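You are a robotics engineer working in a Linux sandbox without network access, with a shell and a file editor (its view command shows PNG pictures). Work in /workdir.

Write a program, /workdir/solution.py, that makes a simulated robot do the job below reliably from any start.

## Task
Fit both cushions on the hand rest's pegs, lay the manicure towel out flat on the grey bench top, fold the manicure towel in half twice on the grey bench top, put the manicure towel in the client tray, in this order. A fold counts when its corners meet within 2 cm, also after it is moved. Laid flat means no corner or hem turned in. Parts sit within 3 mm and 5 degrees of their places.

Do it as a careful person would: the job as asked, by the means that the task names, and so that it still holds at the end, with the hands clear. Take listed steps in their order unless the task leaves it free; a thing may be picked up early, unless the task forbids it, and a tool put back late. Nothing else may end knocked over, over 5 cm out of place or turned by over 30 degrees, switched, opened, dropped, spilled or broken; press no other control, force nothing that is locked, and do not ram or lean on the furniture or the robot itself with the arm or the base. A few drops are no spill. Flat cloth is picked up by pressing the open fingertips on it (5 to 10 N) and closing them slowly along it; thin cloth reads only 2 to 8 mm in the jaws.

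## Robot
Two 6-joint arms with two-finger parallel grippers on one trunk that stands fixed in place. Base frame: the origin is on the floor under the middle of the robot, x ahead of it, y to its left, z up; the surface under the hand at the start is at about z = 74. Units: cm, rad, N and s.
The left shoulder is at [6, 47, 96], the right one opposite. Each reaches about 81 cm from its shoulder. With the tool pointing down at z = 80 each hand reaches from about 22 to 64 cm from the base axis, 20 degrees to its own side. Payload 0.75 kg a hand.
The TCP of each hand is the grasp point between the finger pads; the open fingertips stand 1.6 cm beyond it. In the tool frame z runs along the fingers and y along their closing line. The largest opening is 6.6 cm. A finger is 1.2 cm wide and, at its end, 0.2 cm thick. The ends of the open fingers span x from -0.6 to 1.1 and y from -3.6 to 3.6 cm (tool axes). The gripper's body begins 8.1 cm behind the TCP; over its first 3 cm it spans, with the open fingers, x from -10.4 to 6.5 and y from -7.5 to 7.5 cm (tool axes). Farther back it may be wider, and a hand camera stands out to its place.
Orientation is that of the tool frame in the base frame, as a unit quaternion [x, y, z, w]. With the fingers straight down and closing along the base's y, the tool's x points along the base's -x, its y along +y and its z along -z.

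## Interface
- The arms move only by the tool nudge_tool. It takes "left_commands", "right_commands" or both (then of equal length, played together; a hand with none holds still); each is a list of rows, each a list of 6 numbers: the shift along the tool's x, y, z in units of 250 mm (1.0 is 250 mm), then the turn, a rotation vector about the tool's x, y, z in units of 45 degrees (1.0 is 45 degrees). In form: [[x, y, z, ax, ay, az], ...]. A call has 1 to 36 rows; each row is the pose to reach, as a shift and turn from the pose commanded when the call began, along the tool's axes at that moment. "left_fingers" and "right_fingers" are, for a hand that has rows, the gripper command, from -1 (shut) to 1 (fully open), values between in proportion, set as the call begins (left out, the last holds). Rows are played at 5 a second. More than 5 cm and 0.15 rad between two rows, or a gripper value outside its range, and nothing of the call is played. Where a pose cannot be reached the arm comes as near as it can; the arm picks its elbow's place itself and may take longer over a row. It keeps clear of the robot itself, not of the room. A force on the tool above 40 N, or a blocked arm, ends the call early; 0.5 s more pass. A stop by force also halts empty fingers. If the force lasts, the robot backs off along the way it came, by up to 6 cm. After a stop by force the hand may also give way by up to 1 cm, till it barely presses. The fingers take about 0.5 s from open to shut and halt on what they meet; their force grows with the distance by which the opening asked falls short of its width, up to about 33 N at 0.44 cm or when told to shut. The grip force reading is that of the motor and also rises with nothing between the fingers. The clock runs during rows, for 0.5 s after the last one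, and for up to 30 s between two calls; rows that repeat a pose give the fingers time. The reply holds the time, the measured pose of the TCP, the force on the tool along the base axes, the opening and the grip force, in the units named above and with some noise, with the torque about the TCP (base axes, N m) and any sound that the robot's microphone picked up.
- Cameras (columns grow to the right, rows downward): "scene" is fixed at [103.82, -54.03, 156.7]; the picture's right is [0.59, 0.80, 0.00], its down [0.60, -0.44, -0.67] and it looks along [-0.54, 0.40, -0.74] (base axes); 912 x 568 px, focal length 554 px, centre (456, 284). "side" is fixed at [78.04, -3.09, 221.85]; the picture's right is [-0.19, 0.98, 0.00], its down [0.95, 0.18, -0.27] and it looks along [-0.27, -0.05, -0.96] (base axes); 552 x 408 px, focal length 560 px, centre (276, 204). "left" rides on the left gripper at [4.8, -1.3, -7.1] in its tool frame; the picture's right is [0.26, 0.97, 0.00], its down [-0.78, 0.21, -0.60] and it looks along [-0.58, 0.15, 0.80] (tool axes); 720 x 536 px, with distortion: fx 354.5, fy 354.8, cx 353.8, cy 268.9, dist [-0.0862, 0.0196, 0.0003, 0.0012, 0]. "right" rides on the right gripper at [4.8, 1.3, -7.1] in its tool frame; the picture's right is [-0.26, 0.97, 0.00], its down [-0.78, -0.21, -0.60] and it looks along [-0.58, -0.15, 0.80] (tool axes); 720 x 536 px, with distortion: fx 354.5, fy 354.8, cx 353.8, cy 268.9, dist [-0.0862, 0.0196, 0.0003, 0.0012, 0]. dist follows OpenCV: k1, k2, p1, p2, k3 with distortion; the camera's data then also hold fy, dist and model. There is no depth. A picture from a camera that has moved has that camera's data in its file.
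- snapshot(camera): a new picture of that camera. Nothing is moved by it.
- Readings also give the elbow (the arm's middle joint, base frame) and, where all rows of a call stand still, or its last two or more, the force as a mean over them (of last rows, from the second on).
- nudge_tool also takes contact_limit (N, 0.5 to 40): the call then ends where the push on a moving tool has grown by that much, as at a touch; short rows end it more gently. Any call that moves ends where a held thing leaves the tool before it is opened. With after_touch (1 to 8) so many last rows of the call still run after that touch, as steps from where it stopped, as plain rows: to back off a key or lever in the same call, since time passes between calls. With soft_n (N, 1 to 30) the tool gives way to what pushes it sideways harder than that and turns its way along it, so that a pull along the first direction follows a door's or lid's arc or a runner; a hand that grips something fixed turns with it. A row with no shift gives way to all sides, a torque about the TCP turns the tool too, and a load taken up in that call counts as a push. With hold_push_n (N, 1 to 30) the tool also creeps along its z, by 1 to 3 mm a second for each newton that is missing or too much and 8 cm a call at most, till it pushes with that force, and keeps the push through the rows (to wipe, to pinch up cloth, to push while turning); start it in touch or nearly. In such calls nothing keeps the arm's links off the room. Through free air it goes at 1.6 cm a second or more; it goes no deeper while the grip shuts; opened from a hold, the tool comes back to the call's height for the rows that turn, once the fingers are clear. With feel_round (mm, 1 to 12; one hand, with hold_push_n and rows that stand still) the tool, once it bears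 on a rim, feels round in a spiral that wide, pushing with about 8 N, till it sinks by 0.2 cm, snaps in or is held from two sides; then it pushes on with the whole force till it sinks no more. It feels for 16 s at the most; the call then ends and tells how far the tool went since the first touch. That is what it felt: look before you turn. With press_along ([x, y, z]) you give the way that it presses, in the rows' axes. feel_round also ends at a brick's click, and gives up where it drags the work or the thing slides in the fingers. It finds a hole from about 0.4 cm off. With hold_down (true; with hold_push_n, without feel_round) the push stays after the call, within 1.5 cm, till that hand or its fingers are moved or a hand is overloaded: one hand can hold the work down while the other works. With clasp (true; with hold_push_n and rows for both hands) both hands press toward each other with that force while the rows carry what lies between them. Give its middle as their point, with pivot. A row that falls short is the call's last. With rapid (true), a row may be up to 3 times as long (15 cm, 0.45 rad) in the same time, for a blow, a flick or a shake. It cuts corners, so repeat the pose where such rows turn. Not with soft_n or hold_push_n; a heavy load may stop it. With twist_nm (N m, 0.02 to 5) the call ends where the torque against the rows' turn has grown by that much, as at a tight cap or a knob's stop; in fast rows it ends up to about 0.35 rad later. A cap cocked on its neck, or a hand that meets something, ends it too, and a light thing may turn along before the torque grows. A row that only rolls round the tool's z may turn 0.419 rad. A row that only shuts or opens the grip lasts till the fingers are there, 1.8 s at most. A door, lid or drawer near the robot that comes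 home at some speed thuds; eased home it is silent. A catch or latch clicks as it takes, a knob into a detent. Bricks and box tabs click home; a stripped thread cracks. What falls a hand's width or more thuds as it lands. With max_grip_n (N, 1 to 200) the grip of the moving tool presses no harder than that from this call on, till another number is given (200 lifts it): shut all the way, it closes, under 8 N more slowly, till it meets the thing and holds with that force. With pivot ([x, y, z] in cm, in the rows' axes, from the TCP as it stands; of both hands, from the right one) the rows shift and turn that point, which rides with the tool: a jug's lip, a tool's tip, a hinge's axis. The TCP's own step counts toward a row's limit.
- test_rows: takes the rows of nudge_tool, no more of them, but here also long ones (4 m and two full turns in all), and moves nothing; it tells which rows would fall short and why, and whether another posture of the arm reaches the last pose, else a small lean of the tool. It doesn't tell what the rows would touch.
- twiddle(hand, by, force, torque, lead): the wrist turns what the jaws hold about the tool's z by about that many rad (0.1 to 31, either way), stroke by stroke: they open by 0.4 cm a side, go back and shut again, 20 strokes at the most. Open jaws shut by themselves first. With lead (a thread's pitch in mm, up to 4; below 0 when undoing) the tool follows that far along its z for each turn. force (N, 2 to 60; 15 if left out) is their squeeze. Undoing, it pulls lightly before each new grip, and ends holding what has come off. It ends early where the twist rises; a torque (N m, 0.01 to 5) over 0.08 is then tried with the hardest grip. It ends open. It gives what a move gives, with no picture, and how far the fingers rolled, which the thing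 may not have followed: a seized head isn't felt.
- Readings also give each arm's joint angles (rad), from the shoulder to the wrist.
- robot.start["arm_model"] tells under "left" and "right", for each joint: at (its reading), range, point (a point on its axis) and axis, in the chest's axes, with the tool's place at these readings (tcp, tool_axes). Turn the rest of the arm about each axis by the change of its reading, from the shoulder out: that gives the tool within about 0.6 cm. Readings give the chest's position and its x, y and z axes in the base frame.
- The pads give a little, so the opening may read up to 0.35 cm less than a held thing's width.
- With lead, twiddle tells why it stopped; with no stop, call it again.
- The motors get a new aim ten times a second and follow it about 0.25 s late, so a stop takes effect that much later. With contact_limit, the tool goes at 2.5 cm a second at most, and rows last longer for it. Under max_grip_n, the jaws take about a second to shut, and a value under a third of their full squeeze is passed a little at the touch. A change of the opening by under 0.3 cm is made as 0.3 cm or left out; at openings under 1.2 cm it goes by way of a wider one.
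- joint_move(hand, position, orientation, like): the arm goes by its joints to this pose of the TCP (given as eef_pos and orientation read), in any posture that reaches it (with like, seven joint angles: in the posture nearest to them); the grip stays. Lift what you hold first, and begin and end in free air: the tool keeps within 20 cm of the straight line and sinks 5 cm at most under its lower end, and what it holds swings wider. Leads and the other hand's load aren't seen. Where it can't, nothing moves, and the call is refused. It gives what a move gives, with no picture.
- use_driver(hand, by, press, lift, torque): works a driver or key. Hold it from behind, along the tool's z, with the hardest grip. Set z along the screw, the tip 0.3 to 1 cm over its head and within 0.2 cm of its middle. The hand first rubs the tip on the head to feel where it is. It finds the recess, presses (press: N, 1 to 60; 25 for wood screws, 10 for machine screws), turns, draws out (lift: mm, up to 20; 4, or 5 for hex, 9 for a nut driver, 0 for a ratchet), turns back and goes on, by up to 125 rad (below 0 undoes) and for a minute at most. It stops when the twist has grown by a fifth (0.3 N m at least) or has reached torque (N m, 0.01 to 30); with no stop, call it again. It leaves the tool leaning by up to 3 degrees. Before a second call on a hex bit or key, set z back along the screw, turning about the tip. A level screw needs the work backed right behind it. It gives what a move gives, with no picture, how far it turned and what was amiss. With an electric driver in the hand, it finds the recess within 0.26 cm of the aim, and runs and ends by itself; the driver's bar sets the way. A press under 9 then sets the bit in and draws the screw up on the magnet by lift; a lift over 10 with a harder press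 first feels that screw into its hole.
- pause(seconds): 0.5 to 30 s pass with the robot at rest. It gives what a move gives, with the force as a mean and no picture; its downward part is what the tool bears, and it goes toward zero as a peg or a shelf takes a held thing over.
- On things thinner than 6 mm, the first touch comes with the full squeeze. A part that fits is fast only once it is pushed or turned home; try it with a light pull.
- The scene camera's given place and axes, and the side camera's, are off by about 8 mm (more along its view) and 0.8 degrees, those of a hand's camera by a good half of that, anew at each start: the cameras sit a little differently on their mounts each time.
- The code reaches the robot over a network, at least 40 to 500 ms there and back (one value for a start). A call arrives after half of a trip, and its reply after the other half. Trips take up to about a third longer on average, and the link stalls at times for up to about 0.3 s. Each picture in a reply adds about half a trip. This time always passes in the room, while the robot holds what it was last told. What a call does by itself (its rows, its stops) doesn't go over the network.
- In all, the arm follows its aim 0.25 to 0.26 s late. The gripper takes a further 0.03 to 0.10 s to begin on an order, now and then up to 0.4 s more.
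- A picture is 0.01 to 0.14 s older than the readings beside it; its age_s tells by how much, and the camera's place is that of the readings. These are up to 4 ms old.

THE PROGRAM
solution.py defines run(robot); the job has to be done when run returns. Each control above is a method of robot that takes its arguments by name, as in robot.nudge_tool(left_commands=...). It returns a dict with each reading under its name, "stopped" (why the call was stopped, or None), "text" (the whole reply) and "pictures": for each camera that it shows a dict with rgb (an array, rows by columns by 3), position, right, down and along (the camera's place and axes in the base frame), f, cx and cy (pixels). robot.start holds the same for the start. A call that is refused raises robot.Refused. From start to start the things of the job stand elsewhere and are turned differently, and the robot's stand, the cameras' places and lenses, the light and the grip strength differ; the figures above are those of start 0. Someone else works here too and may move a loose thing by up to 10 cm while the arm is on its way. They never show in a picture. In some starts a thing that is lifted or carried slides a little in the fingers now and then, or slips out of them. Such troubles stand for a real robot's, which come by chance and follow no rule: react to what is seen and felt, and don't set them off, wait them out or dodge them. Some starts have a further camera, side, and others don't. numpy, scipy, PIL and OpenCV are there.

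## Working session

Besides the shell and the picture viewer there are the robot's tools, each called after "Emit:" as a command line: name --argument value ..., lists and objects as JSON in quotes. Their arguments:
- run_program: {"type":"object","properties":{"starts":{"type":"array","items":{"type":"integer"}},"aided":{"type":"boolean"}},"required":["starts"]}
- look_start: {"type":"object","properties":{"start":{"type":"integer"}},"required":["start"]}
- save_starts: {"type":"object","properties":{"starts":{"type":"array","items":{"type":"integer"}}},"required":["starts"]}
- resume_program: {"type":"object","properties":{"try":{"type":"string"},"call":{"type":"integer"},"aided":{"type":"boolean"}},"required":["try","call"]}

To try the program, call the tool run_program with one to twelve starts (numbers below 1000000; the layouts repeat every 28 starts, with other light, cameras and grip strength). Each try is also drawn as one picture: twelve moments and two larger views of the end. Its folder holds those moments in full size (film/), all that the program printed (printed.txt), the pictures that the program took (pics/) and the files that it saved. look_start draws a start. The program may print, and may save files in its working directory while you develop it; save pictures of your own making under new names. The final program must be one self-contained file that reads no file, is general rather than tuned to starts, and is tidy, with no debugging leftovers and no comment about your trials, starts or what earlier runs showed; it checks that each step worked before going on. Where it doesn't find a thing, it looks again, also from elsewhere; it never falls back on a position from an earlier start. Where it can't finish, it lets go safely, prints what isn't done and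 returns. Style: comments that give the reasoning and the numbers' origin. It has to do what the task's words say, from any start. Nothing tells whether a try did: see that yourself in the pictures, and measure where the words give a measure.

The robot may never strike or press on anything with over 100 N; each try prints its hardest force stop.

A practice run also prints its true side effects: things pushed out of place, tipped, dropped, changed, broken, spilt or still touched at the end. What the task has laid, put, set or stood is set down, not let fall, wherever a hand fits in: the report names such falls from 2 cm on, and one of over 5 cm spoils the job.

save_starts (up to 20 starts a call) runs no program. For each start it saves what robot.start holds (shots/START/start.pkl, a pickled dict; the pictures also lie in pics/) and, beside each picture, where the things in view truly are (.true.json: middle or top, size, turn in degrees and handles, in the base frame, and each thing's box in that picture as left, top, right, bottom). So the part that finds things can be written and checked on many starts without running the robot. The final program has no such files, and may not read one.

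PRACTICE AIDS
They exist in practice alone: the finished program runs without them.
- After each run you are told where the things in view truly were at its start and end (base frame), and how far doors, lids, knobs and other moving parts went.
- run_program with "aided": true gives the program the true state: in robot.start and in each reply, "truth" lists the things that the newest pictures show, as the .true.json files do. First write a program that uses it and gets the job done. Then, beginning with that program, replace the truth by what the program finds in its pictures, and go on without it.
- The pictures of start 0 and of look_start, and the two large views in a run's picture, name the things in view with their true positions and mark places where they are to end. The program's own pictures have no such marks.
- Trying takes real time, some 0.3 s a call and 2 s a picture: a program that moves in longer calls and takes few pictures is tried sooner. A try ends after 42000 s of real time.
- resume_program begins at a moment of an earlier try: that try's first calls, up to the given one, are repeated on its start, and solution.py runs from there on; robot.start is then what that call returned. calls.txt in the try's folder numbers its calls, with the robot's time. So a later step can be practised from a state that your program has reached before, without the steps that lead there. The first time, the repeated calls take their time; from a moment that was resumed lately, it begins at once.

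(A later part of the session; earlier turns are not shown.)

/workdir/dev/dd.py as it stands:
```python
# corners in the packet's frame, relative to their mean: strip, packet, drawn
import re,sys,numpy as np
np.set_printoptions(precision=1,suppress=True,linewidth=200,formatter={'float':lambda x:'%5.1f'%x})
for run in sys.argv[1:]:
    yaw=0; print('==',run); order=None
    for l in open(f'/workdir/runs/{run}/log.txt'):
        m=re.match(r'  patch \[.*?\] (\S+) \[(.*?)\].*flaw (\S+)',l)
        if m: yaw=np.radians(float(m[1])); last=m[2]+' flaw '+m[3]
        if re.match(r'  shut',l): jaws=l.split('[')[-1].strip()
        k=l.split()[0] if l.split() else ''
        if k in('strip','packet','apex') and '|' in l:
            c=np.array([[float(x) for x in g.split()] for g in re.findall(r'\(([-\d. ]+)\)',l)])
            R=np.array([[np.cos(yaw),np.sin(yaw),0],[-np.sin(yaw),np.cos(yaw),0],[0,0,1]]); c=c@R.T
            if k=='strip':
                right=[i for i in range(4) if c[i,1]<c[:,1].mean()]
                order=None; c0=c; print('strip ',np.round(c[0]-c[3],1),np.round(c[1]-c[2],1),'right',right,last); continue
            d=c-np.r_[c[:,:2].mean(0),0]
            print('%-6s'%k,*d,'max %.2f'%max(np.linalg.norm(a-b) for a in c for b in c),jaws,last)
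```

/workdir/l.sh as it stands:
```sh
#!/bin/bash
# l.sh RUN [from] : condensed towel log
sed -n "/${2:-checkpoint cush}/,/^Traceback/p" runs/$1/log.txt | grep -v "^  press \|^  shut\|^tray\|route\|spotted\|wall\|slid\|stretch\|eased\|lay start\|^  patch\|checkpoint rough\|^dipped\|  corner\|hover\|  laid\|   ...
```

Emit:
run_program --starts '[14,7,1,31,43,47]' --aided true

```text
start 14: the program ran to its end; ended at 885 s after 571 calls; force stops 0; side effects: none; picture: runs/080_start14/film.png
truly, at the start (base frame, cm): cushion middle [30.4, 45.4, 75.8], turned -99.0 degrees; cushion middle [31.5, 12.8, 75.8], turned 128.0 degrees; manicure towel middle [34.5, -4.7, 75.8], its own corners [[36.3, 2.1, 74.1], [24.9, -1.0, 75.3], [41.0, -12.9, 74.1], [38.4, 1.3, 76.1]], 23% lying open; grey bench top top [43.0, -5.0, 74.0], turned -90.0 degrees; tray top [41.3, -44.5, 74.4], turned -80.0 degrees; hand rest middle [39.0, 29.5, 77.1], turned -90.0 degrees; client tray middle [41.3, -44.5, 75.1], turned -80.0 degrees
truly, at the end (base frame, cm): cushion middle [39.1, 25.1, 80.8], turned 90.0 degrees; cushion middle [39.2, 34.1, 80.8], turned 90.0 degrees; manicure towel middle [39.8, -44.0, 74.9], its own corners [[28.5, -40.6, 75.0], [30.7, -38.0, 74.7], [30.8, -38.0, 74.9], [29.3, -38.2, 74.5]], 26% lying open; grey bench top top [43.0, -5.0, 74.0], turned -90.0 degrees; tray top [41.2, -44.7, 74.4], turned -83.0 degrees; hand rest middle [39.1, 29.6, 77.1], turned -90.0 degrees; client tray middle [41.2, -44.7, 75.1], turned -83.0 degrees
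   [372] left hand out of reach, approached as far as the arm can
   [373] left hand out of reach, approached as far as the arm can
   [384] STOP stopped in row 2 (right hand): the held thing left the tool; the commanded pose is now the measured one

start 7: the program ran to its end; ended at 733 s after 472 calls; force stops 0; side effects: none; picture: runs/080_start7/film.png
truly, at the start (base frame, cm): cushion middle [32.0, 28.7, 75.8], turned -72.0 degrees; cushion middle [36.6, 6.5, 75.8], turned -4.0 degrees; manicure towel middle [37.4, -17.9, 76.1], its own corners [[38.6, -9.6, 74.1], [26.7, -15.4, 75.0], [45.4, -26.3, 74.1], [40.7, -11.5, 76.3]], 26% lying open; grey bench top top [48.0, -10.0, 74.0], turned -90.0 degrees; tray top [48.5, -47.3, 74.4], turned -93.0 degrees; hand rest middle [44.0, 24.5, 77.1], turned -90.0 degrees
truly, at the end (base frame, cm): cushion middle [44.0, 29.0, 80.8], turned -90.0 degrees; cushion middle [43.9, 20.0, 80.8], turned -91.0 degrees; manicure towel middle [48.4, -46.8, 75.1], its own corners [[42.1, -38.9, 76.2], [39.5, -38.2, 74.5], [40.1, -38.9, 74.7], [39.8, -39.8, 74.9]], 25% lying open; grey bench top top [48.0, -10.0, 74.0], turned -90.0 degrees; tray top [49.2, -47.8, 74.4], turned -96.0 degrees; hand rest middle [44.0, 24.5, 77.1], turned -91.0 degrees; client tray middle [49.2, -47.8, 75.1], turned -96.0 degrees
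   [408] STOP stopped in row 6 (right hand): the held thing left the tool; the commanded pose is now the measured one

start 1: the program ran to its end; ended at 1125 s after 641 calls; force stops 0; side effects: none; picture: runs/080_start1/film.png
truly, at the start (base frame, cm): cushion middle [37.7, 29.3, 75.8], turned -80.0 degrees; cushion middle [32.2, 17.8, 75.8], turned 97.0 degrees; manicure towel middle [41.0, -19.2, 76.0], its own corners [[39.1, -11.8, 74.1], [30.5, -22.7, 75.0], [48.6, -20.8, 74.1], [40.2, -11.8, 75.8]], 25% lying open; grey bench top top [53.0, -15.0, 74.0], turned -90.0 degrees; tray top [53.2, -54.3, 74.4], turned -70.0 degrees; hand rest middle [49.0, 19.5, 77.1], turned -90.0 degrees
truly, at the end (base frame, cm): cushion middle [49.0, 23.8, 80.8], turned -89.0 degrees; cushion middle [48.9, 14.8, 80.8], turned -90.0 degrees; manicure towel middle [53.0, -53.9, 75.0], its own corners [[42.6, -52.9, 74.5], [41.1, -51.4, 74.8], [40.8, -51.7, 74.5], [42.6, -54.3, 74.6]], 27% lying open; grey bench top top [53.0, -15.0, 74.0], turned -90.0 degrees; tray top [53.4, -54.0, 74.4], turned -71.0 degrees; hand rest middle [49.0, 19.3, 77.1], turned -90.0 degrees; client tray middle [53.4, -54.0, 75.1], turned -71.0 degrees
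   [540] STOP stopped in row 3 (left hand): the held thing left the tool; the commanded pose is now the measured one
   [584] left hand out of reach, approached as far as the arm can
   [593] left hand out of reach, approached as far as the arm can
   [594] left hand out of reach, approached as far as the arm can

start 31: the program ran to its end; ended at 840 s after 528 calls; force stops 0; side effects: none; picture: runs/080_start31/film.png
truly, at the start (base frame, cm): cushion middle [37.2, 23.8, 75.8], turned -175.0 degrees; cushion middle [33.6, 1.0, 75.8], turned -16.0 degrees; manicure towel middle [45.5, -15.5, 76.0], its own corners [[45.3, -5.8, 74.1], [34.8, -14.6, 74.1], [51.1, -20.8, 74.1], [48.4, -7.6, 74.3]], 27% lying open; grey bench top top [53.0, -15.0, 74.0], turned -90.0 degrees; tray top [47.4, -48.6, 74.4], turned -72.0 degrees; hand rest middle [49.0, 19.5, 77.1], turned -90.0 degrees; client tray middle [47.4, -48.6, 75.1], turned -72.0 degrees
truly, at the end (base frame, cm): cushion middle [49.2, 24.0, 80.8], turned 90.0 degrees; cushion middle [49.2, 15.0, 80.8], turned -91.0 degrees; manicure towel middle [43.1, -11.5, 74.4], its own corners [[37.0, 8.8, 74.1], [33.5, -28.7, 74.1], [47.2, -32.7, 74.2], [43.1, 4.9, 74.3]], 71% lying open; grey bench top top [53.0, -15.0, 74.0], turned -90.0 degrees; tray top [47.7, -52.8, 74.4], turned -110.0 degrees; hand rest middle [49.2, 19.5, 77.1], turned -90.0 degrees; client tray middle [47.7, -52.8, 75.1], turned -110.0 degrees
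   [479] left hand out of reach, approached as far as the arm can
   [481] left hand out of reach, approached as far as the arm can
   [482] left hand out of reach, approached as far as the arm can
EXC Abort()

start 43: the program ran to its end; ended at 968 s after 664 calls; force stops 0; side effects: none; picture: runs/080_start43/film.png
truly, at the start (base frame, cm): cushion middle [44.1, 28.9, 75.8], turned -171.0 degrees; cushion middle [43.7, 7.0, 75.8], turned 19.0 degrees; manicure towel middle [50.1, -12.1, 75.8], its own corners [[50.0, -4.2, 74.2], [40.6, -13.0, 75.4], [56.6, -15.9, 74.1], [49.3, -4.7, 76.0]], 24% lying open; grey bench top top [58.0, -15.0, 74.0], turned -90.0 degrees; tray top [50.9, -52.1, 74.4], turned -99.0 degrees; hand rest middle [54.0, 19.5, 77.1], turned -90.0 degrees
truly, at the end (base frame, cm): cushion middle [54.1, 23.9, 80.8], turned 89.0 degrees; cushion middle [54.1, 14.9, 80.8], turned -90.0 degrees; manicure towel middle [37.6, -4.9, 74.4], its own corners [[41.2, -22.8, 74.4], [47.1, 11.3, 74.8], [46.9, 11.8, 74.3], [40.0, -24.7, 74.1]], 47% lying open; grey bench top top [58.0, -15.0, 74.0], turned -90.0 degrees; tray top [48.6, -51.0, 74.4], turned -118.0 degrees; hand rest middle [54.1, 19.4, 77.1], turned -90.0 degrees; client tray middle [48.6, -51.0, 75.1], turned -118.0 degrees
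   [525] STOP stopped in row 1 (right hand): the held thing left the tool; the commanded pose is now the measured one
   [565] STOP stopped in row 2 (right hand): the held thing left the tool; the commanded pose is now the measured one
   [602] STOP stopped in row 4 (right hand): the held thing left the tool; the commanded pose is now the measured one
   [646] STOP stopped in row 1 (right hand): the held thing left the tool; the commanded pose is now the measured one
Starting over with the towel: the fingers do not get hold of both layers
EXC Abort()

start 47: the program ran to its end; ended at 1005 s after 655 calls; force stops 0; side effects: none; picture: runs/080_start47/film.png
truly, at the start (base frame, cm): cushion middle [39.3, 34.8, 75.8], turned 89.0 degrees; cushion middle [38.2, 11.8, 75.8], turned -70.0 degrees; manicure towel middle [37.9, -9.3, 75.8], its own corners [[37.7, -2.7, 74.2], [27.4, -11.8, 74.5], [40.8, -13.0, 74.6], [36.1, -3.0, 76.7]], 25% lying open; grey bench top top [53.0, -10.0, 74.0], turned -90.0 degrees; tray top [51.6, -36.5, 74.4], turned -88.0 degrees; hand rest middle [49.0, 24.5, 77.1], turned -90.0 degrees; client tray middle [51.6, -36.5, 75.1], turned -88.0 degrees
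truly, at the end (base frame, cm): cushion middle [49.2, 29.0, 80.8], turned 89.0 degrees; cushion middle [49.0, 19.9, 80.8], turned -91.0 degrees; manicure towel middle [36.3, -6.4, 74.3], its own corners [[38.5, -26.0, 74.3], [46.5, 10.1, 74.5], [46.1, 11.4, 74.8], [38.2, -26.8, 74.1]], 50% lying open; grey bench top top [53.0, -10.0, 74.0], turned -90.0 degrees; tray top [49.3, -46.6, 74.4], turned -119.0 degrees; hand rest middle [49.1, 24.4, 77.1], turned -91.0 degrees; client tray middle [49.3, -46.6, 75.1], turned -119.0 degrees
   [565] STOP stopped in row 1 (right hand): the held thing left the tool; the commanded pose is now the measured one
   [637] STOP stopped in row 2 (right hand): the held thing left the tool; the commanded pose is now the measured one
Starting over with the towel: the fingers do not get hold of both layers
EXC Abort()
```

```bash
cd /workdir; python3 dev/dd.py 080_start14 080_start7 080_start1 080_start43 080_start47; for r in 14 7 1; do echo "=== $r"; ./l.sh 080_start$r "checkpoint cush" 150 | grep -v "^hang\|^dip\| tip \|flaps\|  hem [lr]\|^upper\|^heap\|^fetched\|^adjacent"; done
```

```text
== 080_start14
strip  [ -0.5  -0.3  -0.3] [  0.0  -0.1  -0.2] right [0, 3] 14.08 40.36 flaw 0.54
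strip  [ -0.5  -1.5  -0.4] [  0.1   0.0  -0.2] right [0, 3] 14.12 38.35 flaw 1.55
strip  [ -0.3  -1.2  -0.3] [  0.1   0.0  -0.2] right [0, 3] 14.02 37.7  flaw 1.71
strip  [ -0.5  -1.6  -0.3] [  0.2   0.0  -0.2] right [0, 3] 14.17 37.39 flaw 2.15
packet [ -1.7   1.8   0.3] [  0.7  -0.7   0.1] [  1.2  -0.8   0.4] [ -0.2  -0.4   0.1] max 3.96 0.35, 0.34] 14.45 20.29 flaw 1.07
apex   [ -1.9   1.7   0.3] [  0.8  -0.6   0.1] [  1.2  -0.7   0.6] [ -0.1  -0.4   0.1] max 3.90 0.18] 14.44 20.29 flaw 1.10
packet [ -1.8   1.5   1.0] [  0.6  -1.0   0.7] [  0.6  -1.0   1.0] [  0.6   0.5   0.5] max 3.52 0.18] 13.65 19.92 flaw 0.86
== 080_start7
strip  [  0.0  -0.6   1.4] [ -0.8  -0.5   0.1] right [1, 2] 13.72 39.89 flaw 1.44
strip  [  0.1  -0.9   1.4] [ -0.4  -0.4   0.2] right [1, 2] 14.06 37.56 flaw 1.22
packet [  0.7  -1.4   2.1] [  0.3  -0.0   0.1] [ -0.2   0.7   0.2] [ -0.9   0.7   0.4] max 3.11 0.85, 0.55] 14.06 20.04 flaw 0.58
apex   [  0.7  -1.2   2.0] [  0.4  -0.1   0.1] [ -0.1   0.7   0.2] [ -1.0   0.6   0.4] max 2.97 0.3] 14.06 20.04 flaw 0.69
packet [  0.4  -1.6   2.2] [  0.6   1.1   0.5] [ -0.1   0.2   0.7] [ -1.0   0.3   0.9] max 3.19 0.3] 13.44 19.44 flaw 1.04
== 080_start1
strip  [  0.4  -0.0   0.1] [  0.4  -0.5   0.3] right [0, 3] 14.05 39.84 flaw 0.54
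strip  [  0.2   0.1   0.1] [  0.3  -0.4   0.3] right [0, 3] 13.95 38.04 flaw 0.76
strip  [  0.1   0.0   0.1] [  0.3  -0.5   0.3] right [0, 3] 13.92 36.27 flaw 0.95
packet [ -1.2  -1.2   0.1] [  1.6   0.4   0.4] [  1.4   0.7   0.1] [ -1.8   0.2   0.1] max 3.43 0.63, 0.36] 14.71 20.34 flaw 1.32
apex   [ -1.0  -1.2   0.1] [  1.5   0.4   0.4] [  1.4   0.7   0.1] [ -1.9   0.1   0.1] max 3.45 0.49] 14.72 20.34 flaw 1.38
packet [ -0.5  -0.7   0.5] [  1.3   0.2   0.8] [  1.2   0.6   0.5] [ -2.0  -0.0   0.6] max 3.26 0.49] 13.88 20.02 flaw 1.39
== 080_start43
strip  [ -0.2   1.0   0.5] [  0.2  -0.0   0.5] right [0, 3] 13.68 39.76 flaw 0.42
strip  [  0.0   1.1   0.5] [ -0.1   0.2   0.7] right [0, 3] 13.54 38.14 flaw 1.26
strip  [  0.7   1.8   0.3] [ -0.4   0.5   0.6] right [0, 3] 13.65 38.81 flaw 1.13
strip  [  0.9   2.0   0.3] [ -0.4   0.5   0.6] right [0, 3] 13.64 38.8  flaw 1.06
strip  [  0.8   2.1   0.3] [  0.3  -0.5   0.5] right [0, 3] 13.84 37.1  flaw 0.77
== 080_start47
strip  [ -2.6  -0.9   0.3] [  0.4  -1.0  -0.1] right [0, 3] 13.79 39.58 flaw 0.54
strip  [ -2.1  -0.6   0.4] [  0.4  -1.2  -0.2] right [0, 3] 13.88 39.28 flaw 0.34
strip  [ -0.8   0.0   0.3] [  0.3  -0.9   0.0] right [0, 3] 13.82 38.89 flaw 0.40
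strip  [ -0.8   0.1   0.3] [  0.5  -0.9  -0.1] right [0, 3] 13.83 38.75 flaw 0.77
strip  [  0.1   0.8   0.2] [  0.7  -1.2  -0.3] right [0, 3] 13.85 38.63 flaw 0.54
=== 14
== checkpoint cush call 103
  rocked -1.6 -1.9
  rocked 1.9 0.5
== checkpoint diag call 182
  up 41.6 n191 t291 j 0.29 0.30 | (35.6 -25.7 37.1) (37.8 -5.6 28.7) (34.2 17.4 33.3) (39.8 -13.7 20.5) open 0.2 top 38.4
== checkpoint M call 201
  up 32.1 n222 t345 j 0.30 0.23 | (34.3 -24.2 14.1) (32.4 12.8 13.8) (35.7 11.3 33.6) (35.9 -22.2 37.7) open 0.17 top 37.7
sheet None n237 t370 j 6.58 6.53 | (25.4 -26.3 0.7) (24.7 12.5 1.0) (49.9 13.3 0.1) (52.0 -23.8 0.1) open 0.93 top 2.1
  hem 40.0 True
  pinched n259 t401 j 0.25 0.25 | (27.3 -26.4 0.1) (26.5 12.5 0.2) (48.0 14.6 0.1) (50.3 -24.8 0.1) open 0.87 top 2.1
  up n265 t410 j 0.25 0.24 | (36.8 -24.2 25.7) (36.1 15.4 26.1) (34.8 16.4 7.8) (38.3 -22.1 4.7) open 0.1 top 29.2
sheet None n284 t437 j 6.60 6.60 | (25.0 -24.2 0.3) (24.7 15.4 0.6) (52.0 15.8 0.1) (52.4 -23.3 0.2) open 1.0 top 0.7
  hem 40.4 True
  pinched n302 t465 j 0.25 0.24 | (27.1 -24.4 0.1) (27.0 15.3 0.2) (50.6 15.4 0.1) (50.5 -24.1 0.2) open 0.88 top 1.8
  up n308 t473 j 0.24 0.24 | (36.8 -24.2 25.5) (36.3 15.6 26.0) (36.4 15.4 5.1) (38.3 -23.5 4.4) open 0.07 top 29.0
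sheet [] n327 t501 j 6.60 6.60 | (24.8 -24.8 0.2) (24.8 14.9 0.5) (51.9 15.2 0.1) (52.3 -23.9 0.2) open 1.0 top 0.8
== checkpoint flat call 327
  strip at [34.2 -4. ] ease 0.21 lean 20
  pinched n348 t531 j 0.28 0.24 | (27.0 -24.8 0.3) (27.1 15.0 0.6) (50.3 15.2 0.1) (50.5 -24.3 0.2) open 0.87 top 1.9
  hanging n352 t538 j 0.26 0.24 | (38.1 -24.7 5.5) (38.9 15.0 5.7) (39.4 15.2 5.8) (39.8 -24.5 5.4) open 0.09 top 19.5 D 1.71 0.55 39.71 39.70 39.92 3
strip n366 t556 j 6.60 6.54 | (47.7 -23.8 0.1) (47.8 15.7 0.1) (47.8 15.8 0.3) (48.2 -23.5 0.4) open 0.51 top 0.9 D 0.66 0.22 39.50 39.30 39.60 39.20
== checkpoint strip call 366
  ease 0.14 [(0.5110417144038244), (0.4209161392784495)]
  pinched n392 t594 j 0.29 0.41 | (49.3 -20.9 0.1) (49.0 13.1 0.1) (48.9 13.2 0.3) (49.8 -19.6 0.4) open 0.45 top 3.1 D 1.42 0.24 34.00 32.81 34.10 32
strip n401 t610 j 6.56 6.59 | (49.3 -21.3 0.1) (50.2 14.7 0.1) (50.1 14.7 0.3) (49.9 -19.8 0.5) open 0.49 top 2.9 D 1.66 0.22 36.01 34.50 36.01 34.50
IGNORED the first fold's corners do not meet
  ease -0.18 [(0.7118574986210553), (0.1025731751216126)]
  pinched n431 t653 j 0.38 0.30 | (48.7 -19.5 0.1) (50.2 12.2 0.1) (50.1 12.1 0.4) (49.1 -18.3 0.4) open 0.43 top 4.4 D 1.30 0.33 31.74 30.42 31.63 30
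strip n440 t669 j 6.59 6.58 | (49.5 -20.5 0.1) (51.4 13.4 0.1) (51.3 13.4 0.3) (49.9 -19.3 0.4) open 0.48 top 3.6 D 1.30 0.22 33.95 32.73 33.95 32.74
IGNORED the first fold's corners do not meet
  ease -0.25 [(0.7540481386406401), (0.031791202818037406)]
  pinched n469 t710 j 0.34 0.26 | (49.5 -18.7 0.1) (50.1 12.1 0.1) (49.9 12.1 0.4) (50.1 -17.0 0.4) open 0.42 top 4.7 D 1.83 0.36 30.81 29.10 30.80 29
strip n478 t731 j 6.60 6.60 | (50.0 -20.3 0.1) (51.0 13.1 0.1) (50.8 13.1 0.3) (50.6 -18.7 0.4) open 0.47 top 3.5 D 1.73 0.28 33.41 31.80 33.41 31.80
IGNORED the first fold's corners do not meet
  ease -0.14 [(0.6658755377922161), (0.1363485124111448)]
  pinched n511 t776 j 0.35 0.34 | (49.0 -18.4 0.1) (51.1 9.9 0.1) (50.9 10.2 0.3) (49.5 -17.2 0.3) open 0.4 top 5.7 D 1.32 0.41 28.38 27.44 28.66 27.1
  hanging n515 t785 j 0.34 0.34 | (47.3 -2.6 6.9) (49.8 -1.6 10.4) (50.4 -1.2 10.7) (48.8 -3.9 8.8) open 0.07 top 27.4 D 2.75 0.78 4.42 3.67 5.10 2.97
packet n530 t815 j 6.53 6.58 | (46.3 4.1 0.3) (48.6 1.4 0.1) (49.1 1.3 0.4) (47.7 1.8 0.1) open 0.27 top 2.4 D 2.70 0.59 3.55 1.52 3.96 0.98
== checkpoint packet call 530
apex n547 t844 j 6.53 0.18 | (46.2 4.0 0.3) (48.5 1.3 0.1) (48.9 1.2 0.6) (47.6 1.7 0.1) open 0.26 top 3.2 D 2.70 0.65 3.55 1.48 3.90 0.98
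  draw [ 51.82 -53.79] yaw -8.305044445042231 1.9752058650599236
drawn n551 t853 j 6.53 2.47 | (40.9 -34.4 1.0) (44.2 -33.5 0.7) (44.3 -33.5 1.0) (42.9 -32.8 0.5) open 0.26 top 2.8 D 2.61 0.32 3.43 1.64 3.52 1.49
packet n555 t857 j 6.53 6.56 | (40.9 -34.4 1.0) (44.2 -33.5 0.7) (44.3 -33.5 1.0) (42.9 -32.8 0.5) open 0.26 top 2.8 D 2.61 0.32 3.43 1.64 3.52 1.49
  inside [-4.18 -2.48 -4.18 -3.11]
end n571 t885 j 6.53 6.56 | (28.5 -40.6 1.0) (30.7 -38.0 0.7) (30.8 -38.0 0.9) (29.3 -38.2 0.5) open 0.26 top 2.6 D 2.58 0.22 3.42 1.57 3.47 1.43 tray
=== 7
== checkpoint cush call 102
  rocked -1.2 -1.4
== checkpoint diag call 201
  up 41.9 n210 t326 j 0.15 0.18 | (34.6 1.2 18.8) (34.4 -27.8 39.9) (32.3 -14.8 17.7) (33.9 17.6 37.8) open 0.16 top 39.9
== checkpoint M call 220
  up 31.5 n242 t383 j 0.26 0.18 | (35.0 12.0 37.7) (34.9 -22.0 39.0) (36.0 -21.2 12.5) (26.8 13.8 17.1) open 0.19 top 39.0
sheet None n257 t407 j 6.55 6.59 | (50.2 10.5 2.0) (53.3 -21.8 0.1) (27.2 -25.4 0.1) (26.6 14.0 0.1) open 0.8 top 4.1
  hem 39.9 True
  pinched n281 t439 j 0.26 0.22 | (51.4 12.4 1.1) (51.4 -23.4 0.1) (30.6 -24.9 1.4) (28.1 13.4 0.1) open 0.78 top 3.1
  up n286 t446 j 0.26 0.22 | (39.2 13.7 7.7) (37.2 -25.0 6.8) (35.7 -24.7 27.7) (34.8 12.2 25.2) open 0.13 top 29.3
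sheet [] n305 t474 j 6.59 6.59 | (49.5 13.4 1.4) (50.0 -25.9 0.1) (23.2 -25.5 0.9) (22.0 12.6 0.1) open 0.96 top 1.4
== checkpoint flat call 305
  strip at [31.4  -5.44] ease 0.18 lean 0
  pinched n326 t504 j 0.22 0.22 | (48.0 13.0 1.3) (47.2 -26.3 0.1) (25.3 -26.2 0.1) (24.6 13.2 0.1) open 0.86 top 2.2
  hanging n330 t510 j 0.22 0.22 | (37.9 12.8 6.1) (37.4 -26.5 7.6) (37.1 -25.9 6.3) (36.3 13.4 5.8) open 0.09 top 19.6 D 1.73 1.46 39.33 39.31 38.71 3
strip n345 t528 j 6.59 6.55 | (43.5 13.3 1.5) (42.4 -25.5 0.2) (43.2 -25.0 0.1) (43.5 13.9 0.1) open 0.5 top 2.7 D 1.52 0.95 38.84 38.90 38.33 39.42
== checkpoint strip call 345
  ease 0.03 [(0.03438890587365753), (0.13905383909594463)]
  pinched n376 t571 j 0.30 0.33 | (43.1 10.9 1.5) (42.5 -23.3 0.2) (42.9 -22.9 0.1) (43.0 11.6 0.1) open 0.44 top 2.5 D 1.57 0.57 34.23 34.50 33.83 34
strip n385 t591 j 6.59 6.59 | (45.4 11.3 1.5) (43.7 -23.3 0.3) (44.1 -22.9 0.1) (45.3 12.2 0.1) open 0.48 top 2.7 D 1.67 0.60 34.66 35.12 34.25 35.54
IGNORED the first fold's corners do not meet
  ease 0.07 [(0.07362122771700541), (0.2886955311259005)]
  pinched n414 t632 j 0.85 0.55 | (45.1 9.6 1.5) (44.2 -21.3 0.3) (44.6 -21.0 0.1) (44.9 10.7 0.1) open 0.43 top 3.7 D 1.79 0.54 30.94 31.70 30.64 32.
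  hanging n418 t640 j 0.81 0.55 | (44.5 -0.9 9.7) (44.8 -4.5 7.2) (44.6 -4.3 7.2) (43.8 -3.2 7.1) open 0.06 top 26.9 D 3.54 0.28 4.39 1.36 4.22 1.64
packet n433 t668 j 6.55 6.59 | (44.1 -0.2 2.1) (43.8 1.2 0.1) (43.4 2.0 0.2) (42.7 2.0 0.4) open 0.27 top 2.1 D 3.11 0.90 2.46 0.73 2.99 1.39
== checkpoint packet call 433
apex n448 t696 j 6.55 0.30 | (43.6 -0.1 2.0) (43.4 1.1 0.1) (43.0 1.9 0.2) (42.1 1.9 0.4) open 0.24 top 3.4 D 2.97 0.90 2.26 0.92 2.76 1.56
  draw [ 52.88 -56.23] yaw -2.873865034466363 1.8391457138184206
drawn n452 t705 j 6.55 2.44 | (45.7 -35.8 2.2) (43.6 -34.1 0.5) (43.9 -35.1 0.7) (43.3 -35.8 0.9) open 0.25 top 4.3 D 2.73 1.06 3.19 0.94 2.45 1.77
packet n456 t710 j 6.55 6.55 | (45.7 -35.8 2.2) (43.6 -34.1 0.5) (43.9 -35.1 0.7) (43.3 -35.8 0.9) open 0.26 top 3.4 D 2.73 1.06 3.19 0.94 2.45 1.77
  inside [-3.58 -2.55 -4.41 -2.53]
end n472 t733 j 6.55 6.55 | (42.1 -38.9 2.2) (39.5 -38.2 0.5) (40.1 -38.9 0.7) (39.8 -39.8 0.9) open 0.25 top 3.3 D 2.79 0.94 3.18 0.97 2.50 1.68 tray
=== 1
== checkpoint cush call 107
  rocked 1.3 0.8
  rocked -2.2 -1.6
== checkpoint diag call 210
  up 42.7 n219 t386 j 0.26 0.23 | (35.2 -34.5 38.8) (35.1 -4.0 17.5) (33.2 13.3 35.7) (35.8 -19.8 16.7) open 0.15 top 38.8
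== checkpoint M call 229
  up 31.5 n252 t450 j 0.20 0.23 | (36.6 -27.4 38.1) (36.2 6.5 34.1) (40.0 2.8 16.7) (35.9 -24.8 12.2) open 0.13 top 38.1
sheet None n267 t477 j 6.60 6.53 | (51.0 -29.7 0.1) (50.1 6.1 0.1) (32.5 4.8 0.1) (23.7 -29.1 0.1) open 0.84 top 2.9
  hem 35.3 True
  pinched n286 t510 j 0.59 0.26 | (49.0 -31.5 0.1) (47.7 7.1 0.1) (30.9 6.0 0.2) (25.5 -29.0 0.1) open 0.77 top 2.5
  up 33.5 n292 t521 j 0.59 0.23 | (34.4 -26.0 13.8) (33.9 8.8 18.5) (34.2 7.6 34.8) (34.4 -28.7 34.0) open 0.12 top 38.3
sheet None n307 t543 j 6.57 6.53 | (27.4 -27.4 0.7) (33.1 10.7 0.5) (47.6 6.3 0.1) (46.5 -30.3 0.1) open 0.72 top 3.4
  hem 39.2 True
  rocked -1.6 -1.5
  pinched n326 t575 j 0.20 0.20 | (29.0 -26.3 2.8) (34.5 10.3 0.1) (45.5 7.1 0.2) (44.2 -29.9 0.1) open 0.65 top 3.3
  up n331 t584 j 0.20 0.17 | (37.8 -28.9 30.4) (35.5 8.2 25.3) (40.9 10.8 8.9) (39.5 -26.1 4.1) open 0.13 top 30.4
sheet [('left', (4.24))] n350 t615 j 6.60 6.57 | (30.1 -28.8 1.1) (23.3 9.1 0.1) (50.2 9.7 3.3) (56.8 -24.4 0.4) open 0.96 top 3.4
  hem 39.1 True
  pinched n369 t648 j 0.26 0.23 | (31.9 -28.4 0.1) (25.4 9.3 0.1) (48.0 9.4 3.7) (54.9 -25.0 0.4) open 0.89 top 3.7
  up 36.6 n375 t658 j 0.26 0.23 | (33.4 -30.7 34.3) (34.2 8.7 34.2) (35.3 8.1 14.1) (36.1 -29.5 13.6) open 0.07 top 37.9
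sheet None n390 t680 j 6.60 6.53 | (47.1 -32.1 1.3) (47.7 7.1 0.3) (27.3 7.0 0.9) (26.3 -31.7 0.1) open 0.87 top 1.3
  hem 39.3 True
  pinched n414 t718 j 0.26 0.30 | (45.3 -32.6 1.3) (46.1 6.7 0.3) (29.3 7.3 0.1) (28.2 -32.0 0.1) open 0.77 top 1.8
  up n419 t727 j 0.23 0.26 | (38.0 -30.2 5.0) (38.3 9.0 5.4) (36.7 9.3 26.7) (37.8 -30.4 25.8) open 0.06 top 29.7
sheet [] n438 t759 j 6.60 6.57 | (52.1 -30.4 0.1) (52.8 8.7 0.2) (25.0 9.8 0.4) (24.6 -29.8 0.1) open 0.99 top 0.6
== checkpoint flat call 438
  strip at [30.2  -5.97] ease -0.18 lean -10
  pinched n459 t793 j 0.23 0.23 | (50.1 -30.7 0.1) (51.1 8.8 0.2) (27.5 9.8 0.5) (26.7 -30.0 0.1) open 0.89 top 1.9
  hanging n463 t801 j 0.23 0.23 | (39.6 -30.4 6.0) (40.3 9.0 6.0) (39.2 9.5 6.0) (39.3 -30.2 6.0) open 0.07 top 19.7 D 0.36 1.21 39.41 39.70 39.90 39.
strip n478 t823 j 6.53 6.53 | (43.5 -26.2 0.2) (42.7 12.7 0.4) (42.3 13.2 0.1) (43.1 -26.2 0.1) open 0.52 top 1.2 D 0.41 0.71 38.91 39.41 39.42 38.90
== checkpoint strip call 478
  ease -0.50 [(-0.49683391287685436), (-0.04575604498731886)]
  pinched n509 t872 j 0.40 0.66 | (43.2 -24.1 0.2) (42.6 11.1 0.4) (42.3 11.5 0.1) (42.9 -24.1 0.1) open 0.46 top 2.9 D 0.32 0.58 35.21 35.61 35.61 35
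strip n518 t890 j 6.53 6.60 | (43.6 -24.7 0.2) (42.7 12.4 0.4) (42.4 12.8 0.1) (43.4 -24.8 0.1) open 0.49 top 2.1 D 0.24 0.58 37.11 37.61 37.52 37.21
IGNORED the first fold's corners do not meet
  ease -0.41 [(-0.41188358391468444), (-0.14842429562410484)]
  pinched n547 t940 j 0.26 0.46 | (43.3 -22.0 0.2) (43.9 10.0 0.4) (43.6 10.5 0.1) (43.2 -22.0 0.1) open 0.44 top 3.6 D 0.14 0.66 32.01 32.50 32.50 32
strip n556 t957 j 6.60 6.53 | (43.2 -23.4 0.2) (43.7 11.3 0.4) (43.4 11.8 0.1) (43.1 -23.4 0.1) open 0.47 top 3.0 D 0.14 0.66 34.70 35.20 35.20 34.71
IGNORED the first fold's corners do not meet
  ease -0.32 [(-0.3229668192207858), (-0.129585070967239)]
  pinched n583 t1004 j 0.63 0.36 | (42.6 -22.1 0.3) (45.0 9.8 0.4) (44.9 10.1 0.1) (42.5 -22.1 0.1) open 0.43 top 4.0 D 0.22 0.44 31.99 32.29 32.28 32
  hanging n588 t1019 j 0.26 0.36 | (41.8 -6.7 7.4) (44.0 -2.8 7.7) (44.3 -4.7 7.2) (42.0 -6.6 6.8) open 0.06 top 26.8 D 0.64 1.99 4.49 3.01 3.21 4.39
packet n602 t1050 j 6.57 6.53 | (40.1 0.2 0.1) (42.8 1.9 0.4) (42.6 2.2 0.1) (39.4 1.6 0.1) open 0.27 top 4.2 D 1.57 0.47 3.20 3.26 3.20 3.43
== checkpoint packet call 602
apex n617 t1079 j 6.57 0.17 | (39.6 0.0 0.1) (42.0 1.8 0.4) (41.8 2.1 0.1) (38.6 1.3 0.1) open 0.26 top 4.6 D 1.64 0.47 3.01 3.30 3.04 3.45
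  draw [ 52.98 -59.57] yaw -1.6355602318681366 1.7332794954167123
drawn n621 t1090 j 6.57 2.48 | (42.1 -42.5 0.5) (42.0 -40.5 0.8) (41.6 -40.4 0.5) (41.0 -43.6 0.6) open 0.26 top 5.4 D 1.56 0.51 2.02 3.26 2.16 3.26
packet n625 t1095 j 6.57 6.57 | (42.1 -42.5 0.5) (42.0 -40.5 0.8) (41.6 -40.4 0.5) (41.0 -43.6 0.6) open 0.26 top 5.1 D 1.56 0.51 2.02 3.26 2.16 3.26
  inside [-4.03 -3.13 -2.99 -2.62]
end n641 t1125 j 6.57 6.57 | (42.6 -52.9 0.5) (41.1 -51.4 0.8) (40.8 -51.7 0.5) (42.6 -54.3 0.6) open 0.27 top 4.9 D 1.40 0.52 2.14 3.16 2.16 3.27 tra
```

```bash
cd /workdir && for r in 31 43 47; do echo "=== $r"; ./l.sh 080_start$r "checkpoint cush" 150 | grep -v "^hang\|^dip\| tip \|flaps\|  hem [lr]\|^upper\|^heap\|^fetched\|^adjacent\|rocked\|IGNORED"; done
```

```text
=== 31
== checkpoint cush call 105
== checkpoint diag call 229
  up 42.8 n238 t396 j 0.23 0.23 | (34.2 13.5 37.2) (36.5 -19.5 16.4) (34.9 -35.4 38.2) (34.5 -4.2 17.4) open 0.13 top 38.5
== checkpoint M call 248
  up 33.3 n273 t458 j 0.19 0.23 | (37.0 9.5 18.2) (35.0 -23.8 11.9) (36.2 -29.9 37.6) (35.4 7.0 31.9) open 0.17 top 37.8
sheet None n288 t482 j 6.61 6.57 | (30.7 11.6 0.1) (24.4 -27.4 0.1) (50.7 -31.4 1.0) (46.0 4.2 0.2) open 0.88 top 2.1
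  hem 39.8 True
  pinched n310 t515 j 0.23 0.27 | (33.1 10.7 0.1) (25.2 -27.1 0.3) (48.4 -32.0 1.0) (46.3 3.8 0.2) open 0.86 top 2.1
  up n316 t524 j 0.23 0.27 | (37.4 9.3 26.6) (38.5 -30.8 27.6) (39.3 -28.9 3.9) (35.7 6.5 7.5) open 0.08 top 29.6
sheet [('left', (4.06))] n335 t553 j 6.61 6.57 | (25.6 8.2 0.1) (31.9 -30.4 0.1) (58.2 -26.6 1.1) (48.6 6.1 0.1) open 0.96 top 1.4
  hem 39.2 True
  pinched n357 t585 j 0.23 0.27 | (27.4 8.1 0.1) (32.8 -30.0 0.1) (56.0 -27.4 1.0) (47.1 5.7 0.1) open 0.88 top 1.7
  up 36.3 n363 t595 j 0.23 0.27 | (33.7 9.2 34.4) (35.3 -30.2 32.5) (36.4 -31.2 15.6) (33.5 5.0 15.7) open 0.09 top 37.7
sheet None n378 t615 j 6.61 6.61 | (47.0 7.6 0.2) (47.0 -31.9 0.6) (29.9 -33.0 0.1) (29.5 3.8 3.6) open 0.81 top 3.6
  hem 38.8 True
  pinched n397 t644 j 0.23 0.23 | (45.1 7.5 0.2) (45.2 -32.0 0.7) (32.0 -32.9 0.1) (28.9 5.9 0.4) open 0.73 top 1.9
  up n403 t653 j 0.23 0.23 | (39.0 10.0 7.5) (40.4 -28.8 6.2) (37.7 -31.0 26.4) (36.1 8.4 24.9) open 0.09 top 29.5
sheet None n422 t681 j 6.61 6.61 | (54.8 7.4 0.1) (52.9 -31.8 1.1) (25.8 -30.6 0.1) (30.4 3.1 0.1) open 0.87 top 2.0
  hem 38.8 True
  pinched n442 t712 j 0.27 0.27 | (53.2 7.5 0.1) (50.9 -32.1 1.1) (28.0 -30.7 0.1) (32.1 3.7 0.3) open 0.8 top 2.1
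  up n447 t720 j 0.27 0.27 | (38.4 11.6 11.3) (40.0 -26.6 6.3) (38.6 -30.8 26.1) (35.4 6.9 22.4) open 0.14 top 29.9
sheet [('left', (4.68)), ('left', (2.21))] n466 t749 j 6.61 6.57 | (46.3 10.2 2.9) (52.5 -25.6 1.1) (25.8 -30.5 0.1) (22.6 3.6 0.1) open 0.88 top 2.9
  pressed n480 t772 j 6.61 6.57 | (45.6 10.4 3.0) (52.2 -25.4 1.1) (25.6 -30.3 0.1) (22.5 3.2 0.2) open 0.88 top 3.0
sheet [('left', (4.86)), ('left', (2.27))] n486 t777 j 6.61 6.57 | (45.5 10.5 2.9) (51.8 -25.4 1.1) (25.2 -29.9 0.1) (22.8 3.8 0.1) open 0.87 top 2.9
  hem 39.7 True
  pinched n507 t809 j 0.27 0.27 | (44.0 13.2 0.4) (50.1 -25.9 1.1) (27.6 -29.8 0.1) (24.8 4.4 2.1) open 0.79 top 2.2
  up 37.4 n514 t819 j 0.23 0.27 | (36.2 11.0 19.2) (36.9 -26.5 15.0) (35.5 -31.3 34.1) (30.6 6.5 30.9) open 0.15 top 37.6
Traceback (most recent call last):
=== 43
== checkpoint cush call 102
== checkpoint diag call 198
  up 42.7 n207 t310 j 0.24 0.27 | (39.9 -33.6 40.4) (39.5 -3.7 18.6) (38.7 13.6 36.0) (40.7 -20.0 17.1) open 0.16 top 40.4
== checkpoint M call 217
  up 32.7 n239 t364 j 0.24 0.20 | (40.9 -29.7 12.2) (35.6 6.9 15.4) (40.9 8.2 36.8) (41.9 -29.1 38.0) open 0.17 top 38.0
sheet None n254 t387 j 6.56 6.60 | (29.9 -33.7 0.7) (30.6 5.0 0.1) (55.1 6.6 1.5) (56.9 -31.0 0.1) open 0.92 top 2.2
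  hem 39.1 True
  pinched n278 t417 j 0.24 0.24 | (30.5 -33.7 0.5) (32.9 5.1 0.5) (55.4 6.0 0.1) (54.2 -33.1 0.1) open 0.88 top 1.7
  up n284 t426 j 0.24 0.24 | (42.8 -30.1 24.4) (42.8 9.2 27.0) (43.8 8.4 5.7) (43.6 -30.7 6.8) open 0.08 top 29.8
sheet [('right', (1.73))] n303 t453 j 6.60 6.60 | (32.6 -29.7 0.1) (30.3 9.4 0.1) (57.4 8.4 0.1) (56.0 -30.7 0.1) open 0.94 top 1.7
  pressed n314 t474 j 6.60 6.60 | (32.3 -29.7 0.1) (30.3 9.3 0.1) (57.4 8.4 0.1) (56.0 -30.7 0.1) open 0.94 top 1.7
sheet None n320 t484 j 6.60 6.60 | (32.3 -29.7 0.1) (30.3 9.3 0.1) (57.4 8.4 0.1) (56.0 -30.7 0.1) open 0.94 top 1.7
  hem 39.5 True
  pinched n339 t510 j 0.27 0.24 | (34.4 -29.7 0.0) (32.1 8.9 0.1) (55.7 8.8 0.1) (54.5 -30.6 0.1) open 0.87 top 2.3
  up n345 t518 j 0.24 0.24 | (43.1 -30.2 24.8) (43.4 9.1 26.2) (44.4 8.2 5.9) (43.2 -30.9 7.1) open 0.08 top 29.7
sheet [('right', (1.47))] n364 t545 j 6.56 6.60 | (32.4 -29.9 0.1) (30.3 9.1 0.1) (57.7 8.0 0.1) (56.0 -31.2 0.1) open 0.94 top 1.6
  pressed n376 t566 j 6.56 6.60 | (32.2 -29.9 0.1) (30.3 9.1 0.1) (57.7 8.0 0.1) (56.0 -31.2 0.1) open 0.95 top 1.6
sheet [('right', (1.25))] n382 t576 j 6.56 6.60 | (32.2 -29.9 0.1) (30.3 9.1 0.1) (57.7 8.0 0.1) (56.0 -31.2 0.1) open 0.94 top 1.6
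  hem 39.8 True
  pinched n406 t608 j 0.27 0.24 | (34.5 -30.0 0.0) (32.5 8.9 0.1) (56.2 8.4 0.1) (54.6 -31.0 0.1) open 0.85 top 2.4
  up 37.1 n413 t618 j 0.24 0.24 | (39.7 -30.1 32.9) (39.9 8.9 33.9) (40.9 7.9 14.0) (40.0 -30.8 15.1) open 0.08 top 37.7
sheet None n428 t636 j 6.56 6.53 | (52.0 -31.7 0.8) (51.6 7.1 0.3) (32.6 6.2 0.8) (34.8 -33.0 0.7) open 0.81 top 1.7
  hem 39.4 True
  pinched n447 t663 j 0.24 0.24 | (50.0 -31.9 0.8) (50.1 6.9 0.3) (35.0 6.2 0.1) (36.6 -33.0 0.1) open 0.71 top 1.9
  up n452 t670 j 0.24 0.24 | (44.6 -29.6 5.3) (44.7 9.1 5.9) (42.2 9.0 26.2) (42.6 -30.5 26.3) open 0.1 top 29.8
sheet [] n471 t697 j 6.60 6.60 | (57.5 -30.3 0.5) (57.3 8.5 0.5) (29.8 8.8 0.3) (30.2 -30.8 0.3) open 0.98 top 1.0
== checkpoint flat call 471
  strip at [33.25 -4.34] ease 0.28 lean 15
  pinched n488 t722 j 0.24 0.24 | (55.8 -30.3 0.4) (54.5 9.0 0.5) (32.2 8.6 0.1) (32.2 -31.0 0.4) open 0.85 top 1.8
  hanging n492 t729 j 0.24 0.24 | (45.4 -29.9 6.1) (45.5 9.1 7.9) (45.1 8.7 6.5) (43.8 -31.0 5.8) open 0.12 top 19.4 D 1.96 1.51 39.04 39.73 38.60 40.
strip n507 t747 j 6.53 6.53 | (46.1 -22.9 0.6) (43.7 15.2 0.8) (43.5 15.2 0.3) (46.4 -23.9 0.1) open 0.51 top 1.7 D 1.16 0.54 38.18 39.21 38.19 39.20
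== checkpoint strip call 507
  ease 0.15 [(0.2685601847115433), (0.22284602354360097)]
  pinched n532 t783 j 0.34 0.24 | (45.8 -21.2 0.6) (42.8 14.4 0.8) (42.6 14.5 0.3) (45.9 -22.2 0.1) open 0.46 top 2.4 D 1.12 0.55 35.73 36.85 35.84 36
strip n541 t798 j 6.56 6.60 | (42.2 -23.9 0.6) (44.4 13.7 0.9) (44.5 13.5 0.2) (42.1 -25.0 0.1) open 0.49 top 1.6 D 1.21 0.73 37.67 38.57 37.47 38.78
  ease 0.21 [(0.2513201541916719), (0.21140871661060115)]
  pinched n573 t840 j 0.24 1.09 | (42.8 -21.4 0.5) (44.8 12.7 0.8) (45.1 12.3 0.2) (41.9 -23.1 0.1) open 0.45 top 2.6 D 1.96 0.78 34.16 35.54 33.78 35
strip n582 t855 j 6.60 6.56 | (41.7 -23.7 0.4) (44.9 13.9 0.9) (45.2 13.4 0.3) (40.8 -25.4 0.1) open 0.49 top 1.7 D 1.95 0.84 37.74 39.05 37.26 39.52
  ease 0.05 [(0.05491854423371715), (0.30772148850073466)]
  pinched n612 t895 j 0.27 0.24 | (41.2 -22.9 0.5) (45.8 12.8 0.8) (46.1 12.1 0.3) (40.0 -24.7 0.1) open 0.47 top 2.6 D 2.20 0.91 36.00 37.30 35.34 37
strip n621 t910 j 6.60 6.60 | (41.2 -24.3 0.4) (45.8 13.0 0.8) (46.1 12.4 0.2) (40.0 -26.1 0.1) open 0.49 top 1.8 D 2.18 0.90 37.58 38.98 37.03 39.53
  ease 0.16 [(0.15795763120705666), (0.40926654110454774)]
  pinched n654 t953 j 0.27 0.37 | (41.2 -21.6 0.4) (46.9 10.5 0.7) (46.7 11.0 0.3) (40.0 -23.4 0.1) open 0.44 top 3.7 D 2.18 0.67 32.60 35.05 33.06 34
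strip n663 t968 j 6.56 6.60 | (41.2 -22.8 0.4) (47.1 11.3 0.8) (46.9 11.8 0.3) (40.0 -24.7 0.1) open 0.47 top 3.3 D 2.27 0.73 34.61 37.15 35.07 36.70
OVER the fingers do not get hold of both layers
over n664 t968 j 6.56 6.60 | (41.2 -22.8 0.4) (47.1 11.3 0.8) (46.9 11.8 0.3) (40.0 -24.7 0.1) open 0.47 top 3.3 D 2.27 0.73 34.61 37.15 35.07 36.70
Traceback (most recent call last):
=== 47
== checkpoint cush call 95
== checkpoint diag call 173
  up 42.5 n184 t281 j 0.33 0.23 | (35.5 -27.8 36.2) (37.3 2.5 16.6) (33.8 18.7 35.6) (34.6 -11.8 21.7) open 0.16 top 38.3
== checkpoint M call 194
  up 33.8 n217 t340 j 0.23 0.23 | (35.9 -23.0 35.6) (36.9 13.6 34.6) (38.6 13.5 15.5) (33.4 -21.8 15.9) open 0.13 top 37.7
sheet None n232 t364 j 6.60 6.53 | (49.4 -25.7 0.2) (51.3 11.7 0.1) (30.7 11.1 0.1) (28.4 -24.3 1.5) open 0.76 top 3.8
  hem 34.7 False
  pinched n250 t392 j 0.43 0.23 | (52.6 -24.3 0.1) (48.6 13.3 0.2) (31.3 9.8 1.5) (30.6 -24.3 0.1) open 0.74 top 3.2
  up 32.7 n256 t402 j 0.43 0.23 | (35.2 -21.8 13.5) (34.7 15.2 17.6) (35.2 12.7 37.0) (34.9 -23.0 35.7) open 0.1 top 38.8
sheet None n271 t421 j 6.53 6.60 | (28.1 -23.1 0.4) (33.9 15.5 0.1) (49.2 10.5 3.4) (47.3 -24.2 1.1) open 0.73 top 3.7
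  hem 39.3 True
  pinched n290 t451 j 0.23 0.26 | (30.5 -23.4 0.0) (36.4 15.1 0.1) (45.0 11.0 4.5) (46.0 -24.1 1.1) open 0.64 top 4.5
  up n295 t459 j 0.23 0.26 | (38.0 -25.4 26.2) (37.8 14.1 26.2) (40.1 15.1 8.3) (38.9 -22.7 6.7) open 0.1 top 29.5
sheet None n314 t487 j 6.60 6.57 | (26.0 -26.4 0.4) (25.4 13.2 0.1) (49.0 15.3 1.1) (51.6 -22.0 0.1) open 0.95 top 1.7
  hem 39.4 True
  pinched n335 t518 j 0.33 0.23 | (28.6 -26.3 0.0) (27.7 13.3 0.1) (47.2 15.3 1.1) (49.8 -22.4 0.1) open 0.82 top 1.9
  up n340 t525 j 0.33 0.23 | (38.1 -25.9 26.1) (38.2 13.7 25.6) (39.5 15.5 9.1) (39.1 -22.3 6.5) open 0.09 top 29.1
sheet None n359 t554 j 6.60 6.60 | (26.2 -26.7 0.4) (24.0 10.8 0.1) (49.4 14.9 1.0) (51.9 -22.6 0.1) open 0.94 top 1.5
  hem 37.5 True
  pinched n378 t583 j 0.36 0.23 | (28.6 -26.6 0.1) (25.1 11.6 0.1) (46.8 15.4 1.0) (50.1 -22.0 0.1) open 0.85 top 1.7
  up 37.3 n385 t594 j 0.26 0.23 | (34.7 -26.4 34.0) (33.1 12.3 33.0) (36.4 15.0 15.9) (35.5 -23.0 14.9) open 0.09 top 37.2
sheet None n400 t613 j 6.60 6.53 | (46.8 -25.2 0.3) (44.5 12.9 0.3) (29.7 14.3 0.4) (30.1 -23.8 0.9) open 0.78 top 3.0
  hem 39.2 True
  pinched n420 t645 j 0.66 0.23 | (45.3 -25.5 0.3) (42.8 12.7 0.3) (32.6 14.0 0.0) (32.4 -23.6 0.1) open 0.68 top 3.0
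  up n426 t653 j 0.23 0.23 | (39.6 -25.7 5.0) (38.7 13.4 4.7) (38.4 14.1 27.5) (38.7 -24.3 27.4) open 0.09 top 28.9
sheet [('right', (0.78))] n445 t682 j 6.60 6.60 | (53.7 -26.5 0.1) (53.9 12.6 0.1) (26.7 13.2 0.1) (27.1 -25.6 1.2) open 1.0 top 1.2
  pressed n457 t700 j 6.60 6.60 | (53.7 -26.5 0.1) (53.9 12.6 0.1) (26.7 13.2 0.1) (26.1 -26.3 0.0) open 1.0 top 0.9
sheet [] n463 t706 j 6.60 6.60 | (53.6 -26.6 0.1) (53.9 12.6 0.1) (26.7 13.2 0.1) (26.4 -26.2 1.2) open 1.0 top 1.2
== checkpoint flat call 463
  strip at [31.8 -5.3] ease 0.20 lean 5
  pinched n484 t738 j 0.23 0.23 | (49.8 -27.2 0.1) (52.6 12.0 0.1) (29.1 13.1 0.1) (28.9 -26.4 1.2) open 0.84 top 1.8
  hanging n488 t745 j 0.23 0.23 | (41.2 -27.7 8.6) (41.6 11.8 6.1) (40.9 12.8 6.2) (39.8 -26.5 6.2) open 0.09 top 19.7 D 3.03 1.22 39.58 39.32 40.57 3
strip n503 t763 j 6.53 6.53 | (43.1 -26.0 0.4) (44.4 12.8 0.7) (44.0 13.8 0.8) (45.7 -25.0 0.1) open 0.5 top 1.8 D 2.80 1.08 38.82 38.84 39.81 37.83
== checkpoint strip call 503
  ease 0.02 [(0.020792153429146226), (0.3069585250970015)]
  pinched n535 t815 j 0.36 0.86 | (42.3 -23.9 0.4) (44.9 10.8 0.6) (44.4 11.9 0.8) (44.5 -23.3 0.1) open 0.46 top 2.5 D 2.30 1.22 34.80 35.21 35.86 34
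strip n544 t830 j 6.53 6.60 | (42.2 -26.2 0.5) (45.0 12.2 0.6) (44.6 13.4 0.8) (44.3 -25.7 0.1) open 0.51 top 1.6 D 2.20 1.28 38.50 39.11 39.67 37.91
  ease 0.14 [(0.14052381841806197), (0.3906150144273719)]
  pinched n573 t874 j 0.36 0.86 | (42.4 -24.1 0.5) (44.1 10.4 0.7) (43.7 11.4 0.8) (43.6 -24.1 0.1) open 0.46 top 2.6 D 1.26 1.08 34.54 35.51 35.53 34
strip n582 t890 j 6.57 6.60 | (41.0 -26.5 0.4) (45.5 11.4 0.7) (45.3 12.3 0.7) (41.8 -26.6 0.1) open 0.51 top 1.2 D 0.86 0.92 38.17 39.06 39.04 38.18
  ease 0.07 [(0.06769394509778828), (0.3667906328383437)]
  pinched n611 t932 j 0.33 0.92 | (40.3 -24.9 0.4) (46.0 9.3 0.7) (45.7 10.3 0.7) (41.1 -25.1 0.1) open 0.46 top 2.5 D 0.88 1.04 34.67 35.70 35.61 34.
strip n620 t948 j 6.60 6.60 | (38.2 -26.6 0.4) (46.2 10.8 0.6) (45.9 11.8 0.7) (39.0 -26.8 0.1) open 0.5 top 1.3 D 0.88 1.05 38.25 39.22 39.17 38.29
  ease 0.04 [(0.03693248963352949), (0.2638020717029761)]
  pinched n645 t988 j 0.30 0.40 | (39.2 -23.3 0.4) (45.5 8.9 0.4) (45.0 10.1 0.8) (39.0 -24.1 0.1) open 0.44 top 3.4 D 0.88 1.36 32.81 34.73 33.90 33.
strip n654 t1004 j 6.60 6.60 | (38.5 -26.0 0.3) (46.5 10.1 0.5) (46.1 11.4 0.8) (38.2 -26.8 0.1) open 0.5 top 2.0 D 0.88 1.39 36.98 39.01 38.17 37.82
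OVER the fingers do not get hold of both layers
over n655 t1004 j 6.60 6.60 | (38.5 -26.0 0.3) (46.5 10.1 0.5) (46.1 11.4 0.8) (38.2 -26.8 0.1) open 0.5 top 2.0 D 0.88 1.39 36.98 39.01 38.17 37.82
Traceback (most recent call last):
```

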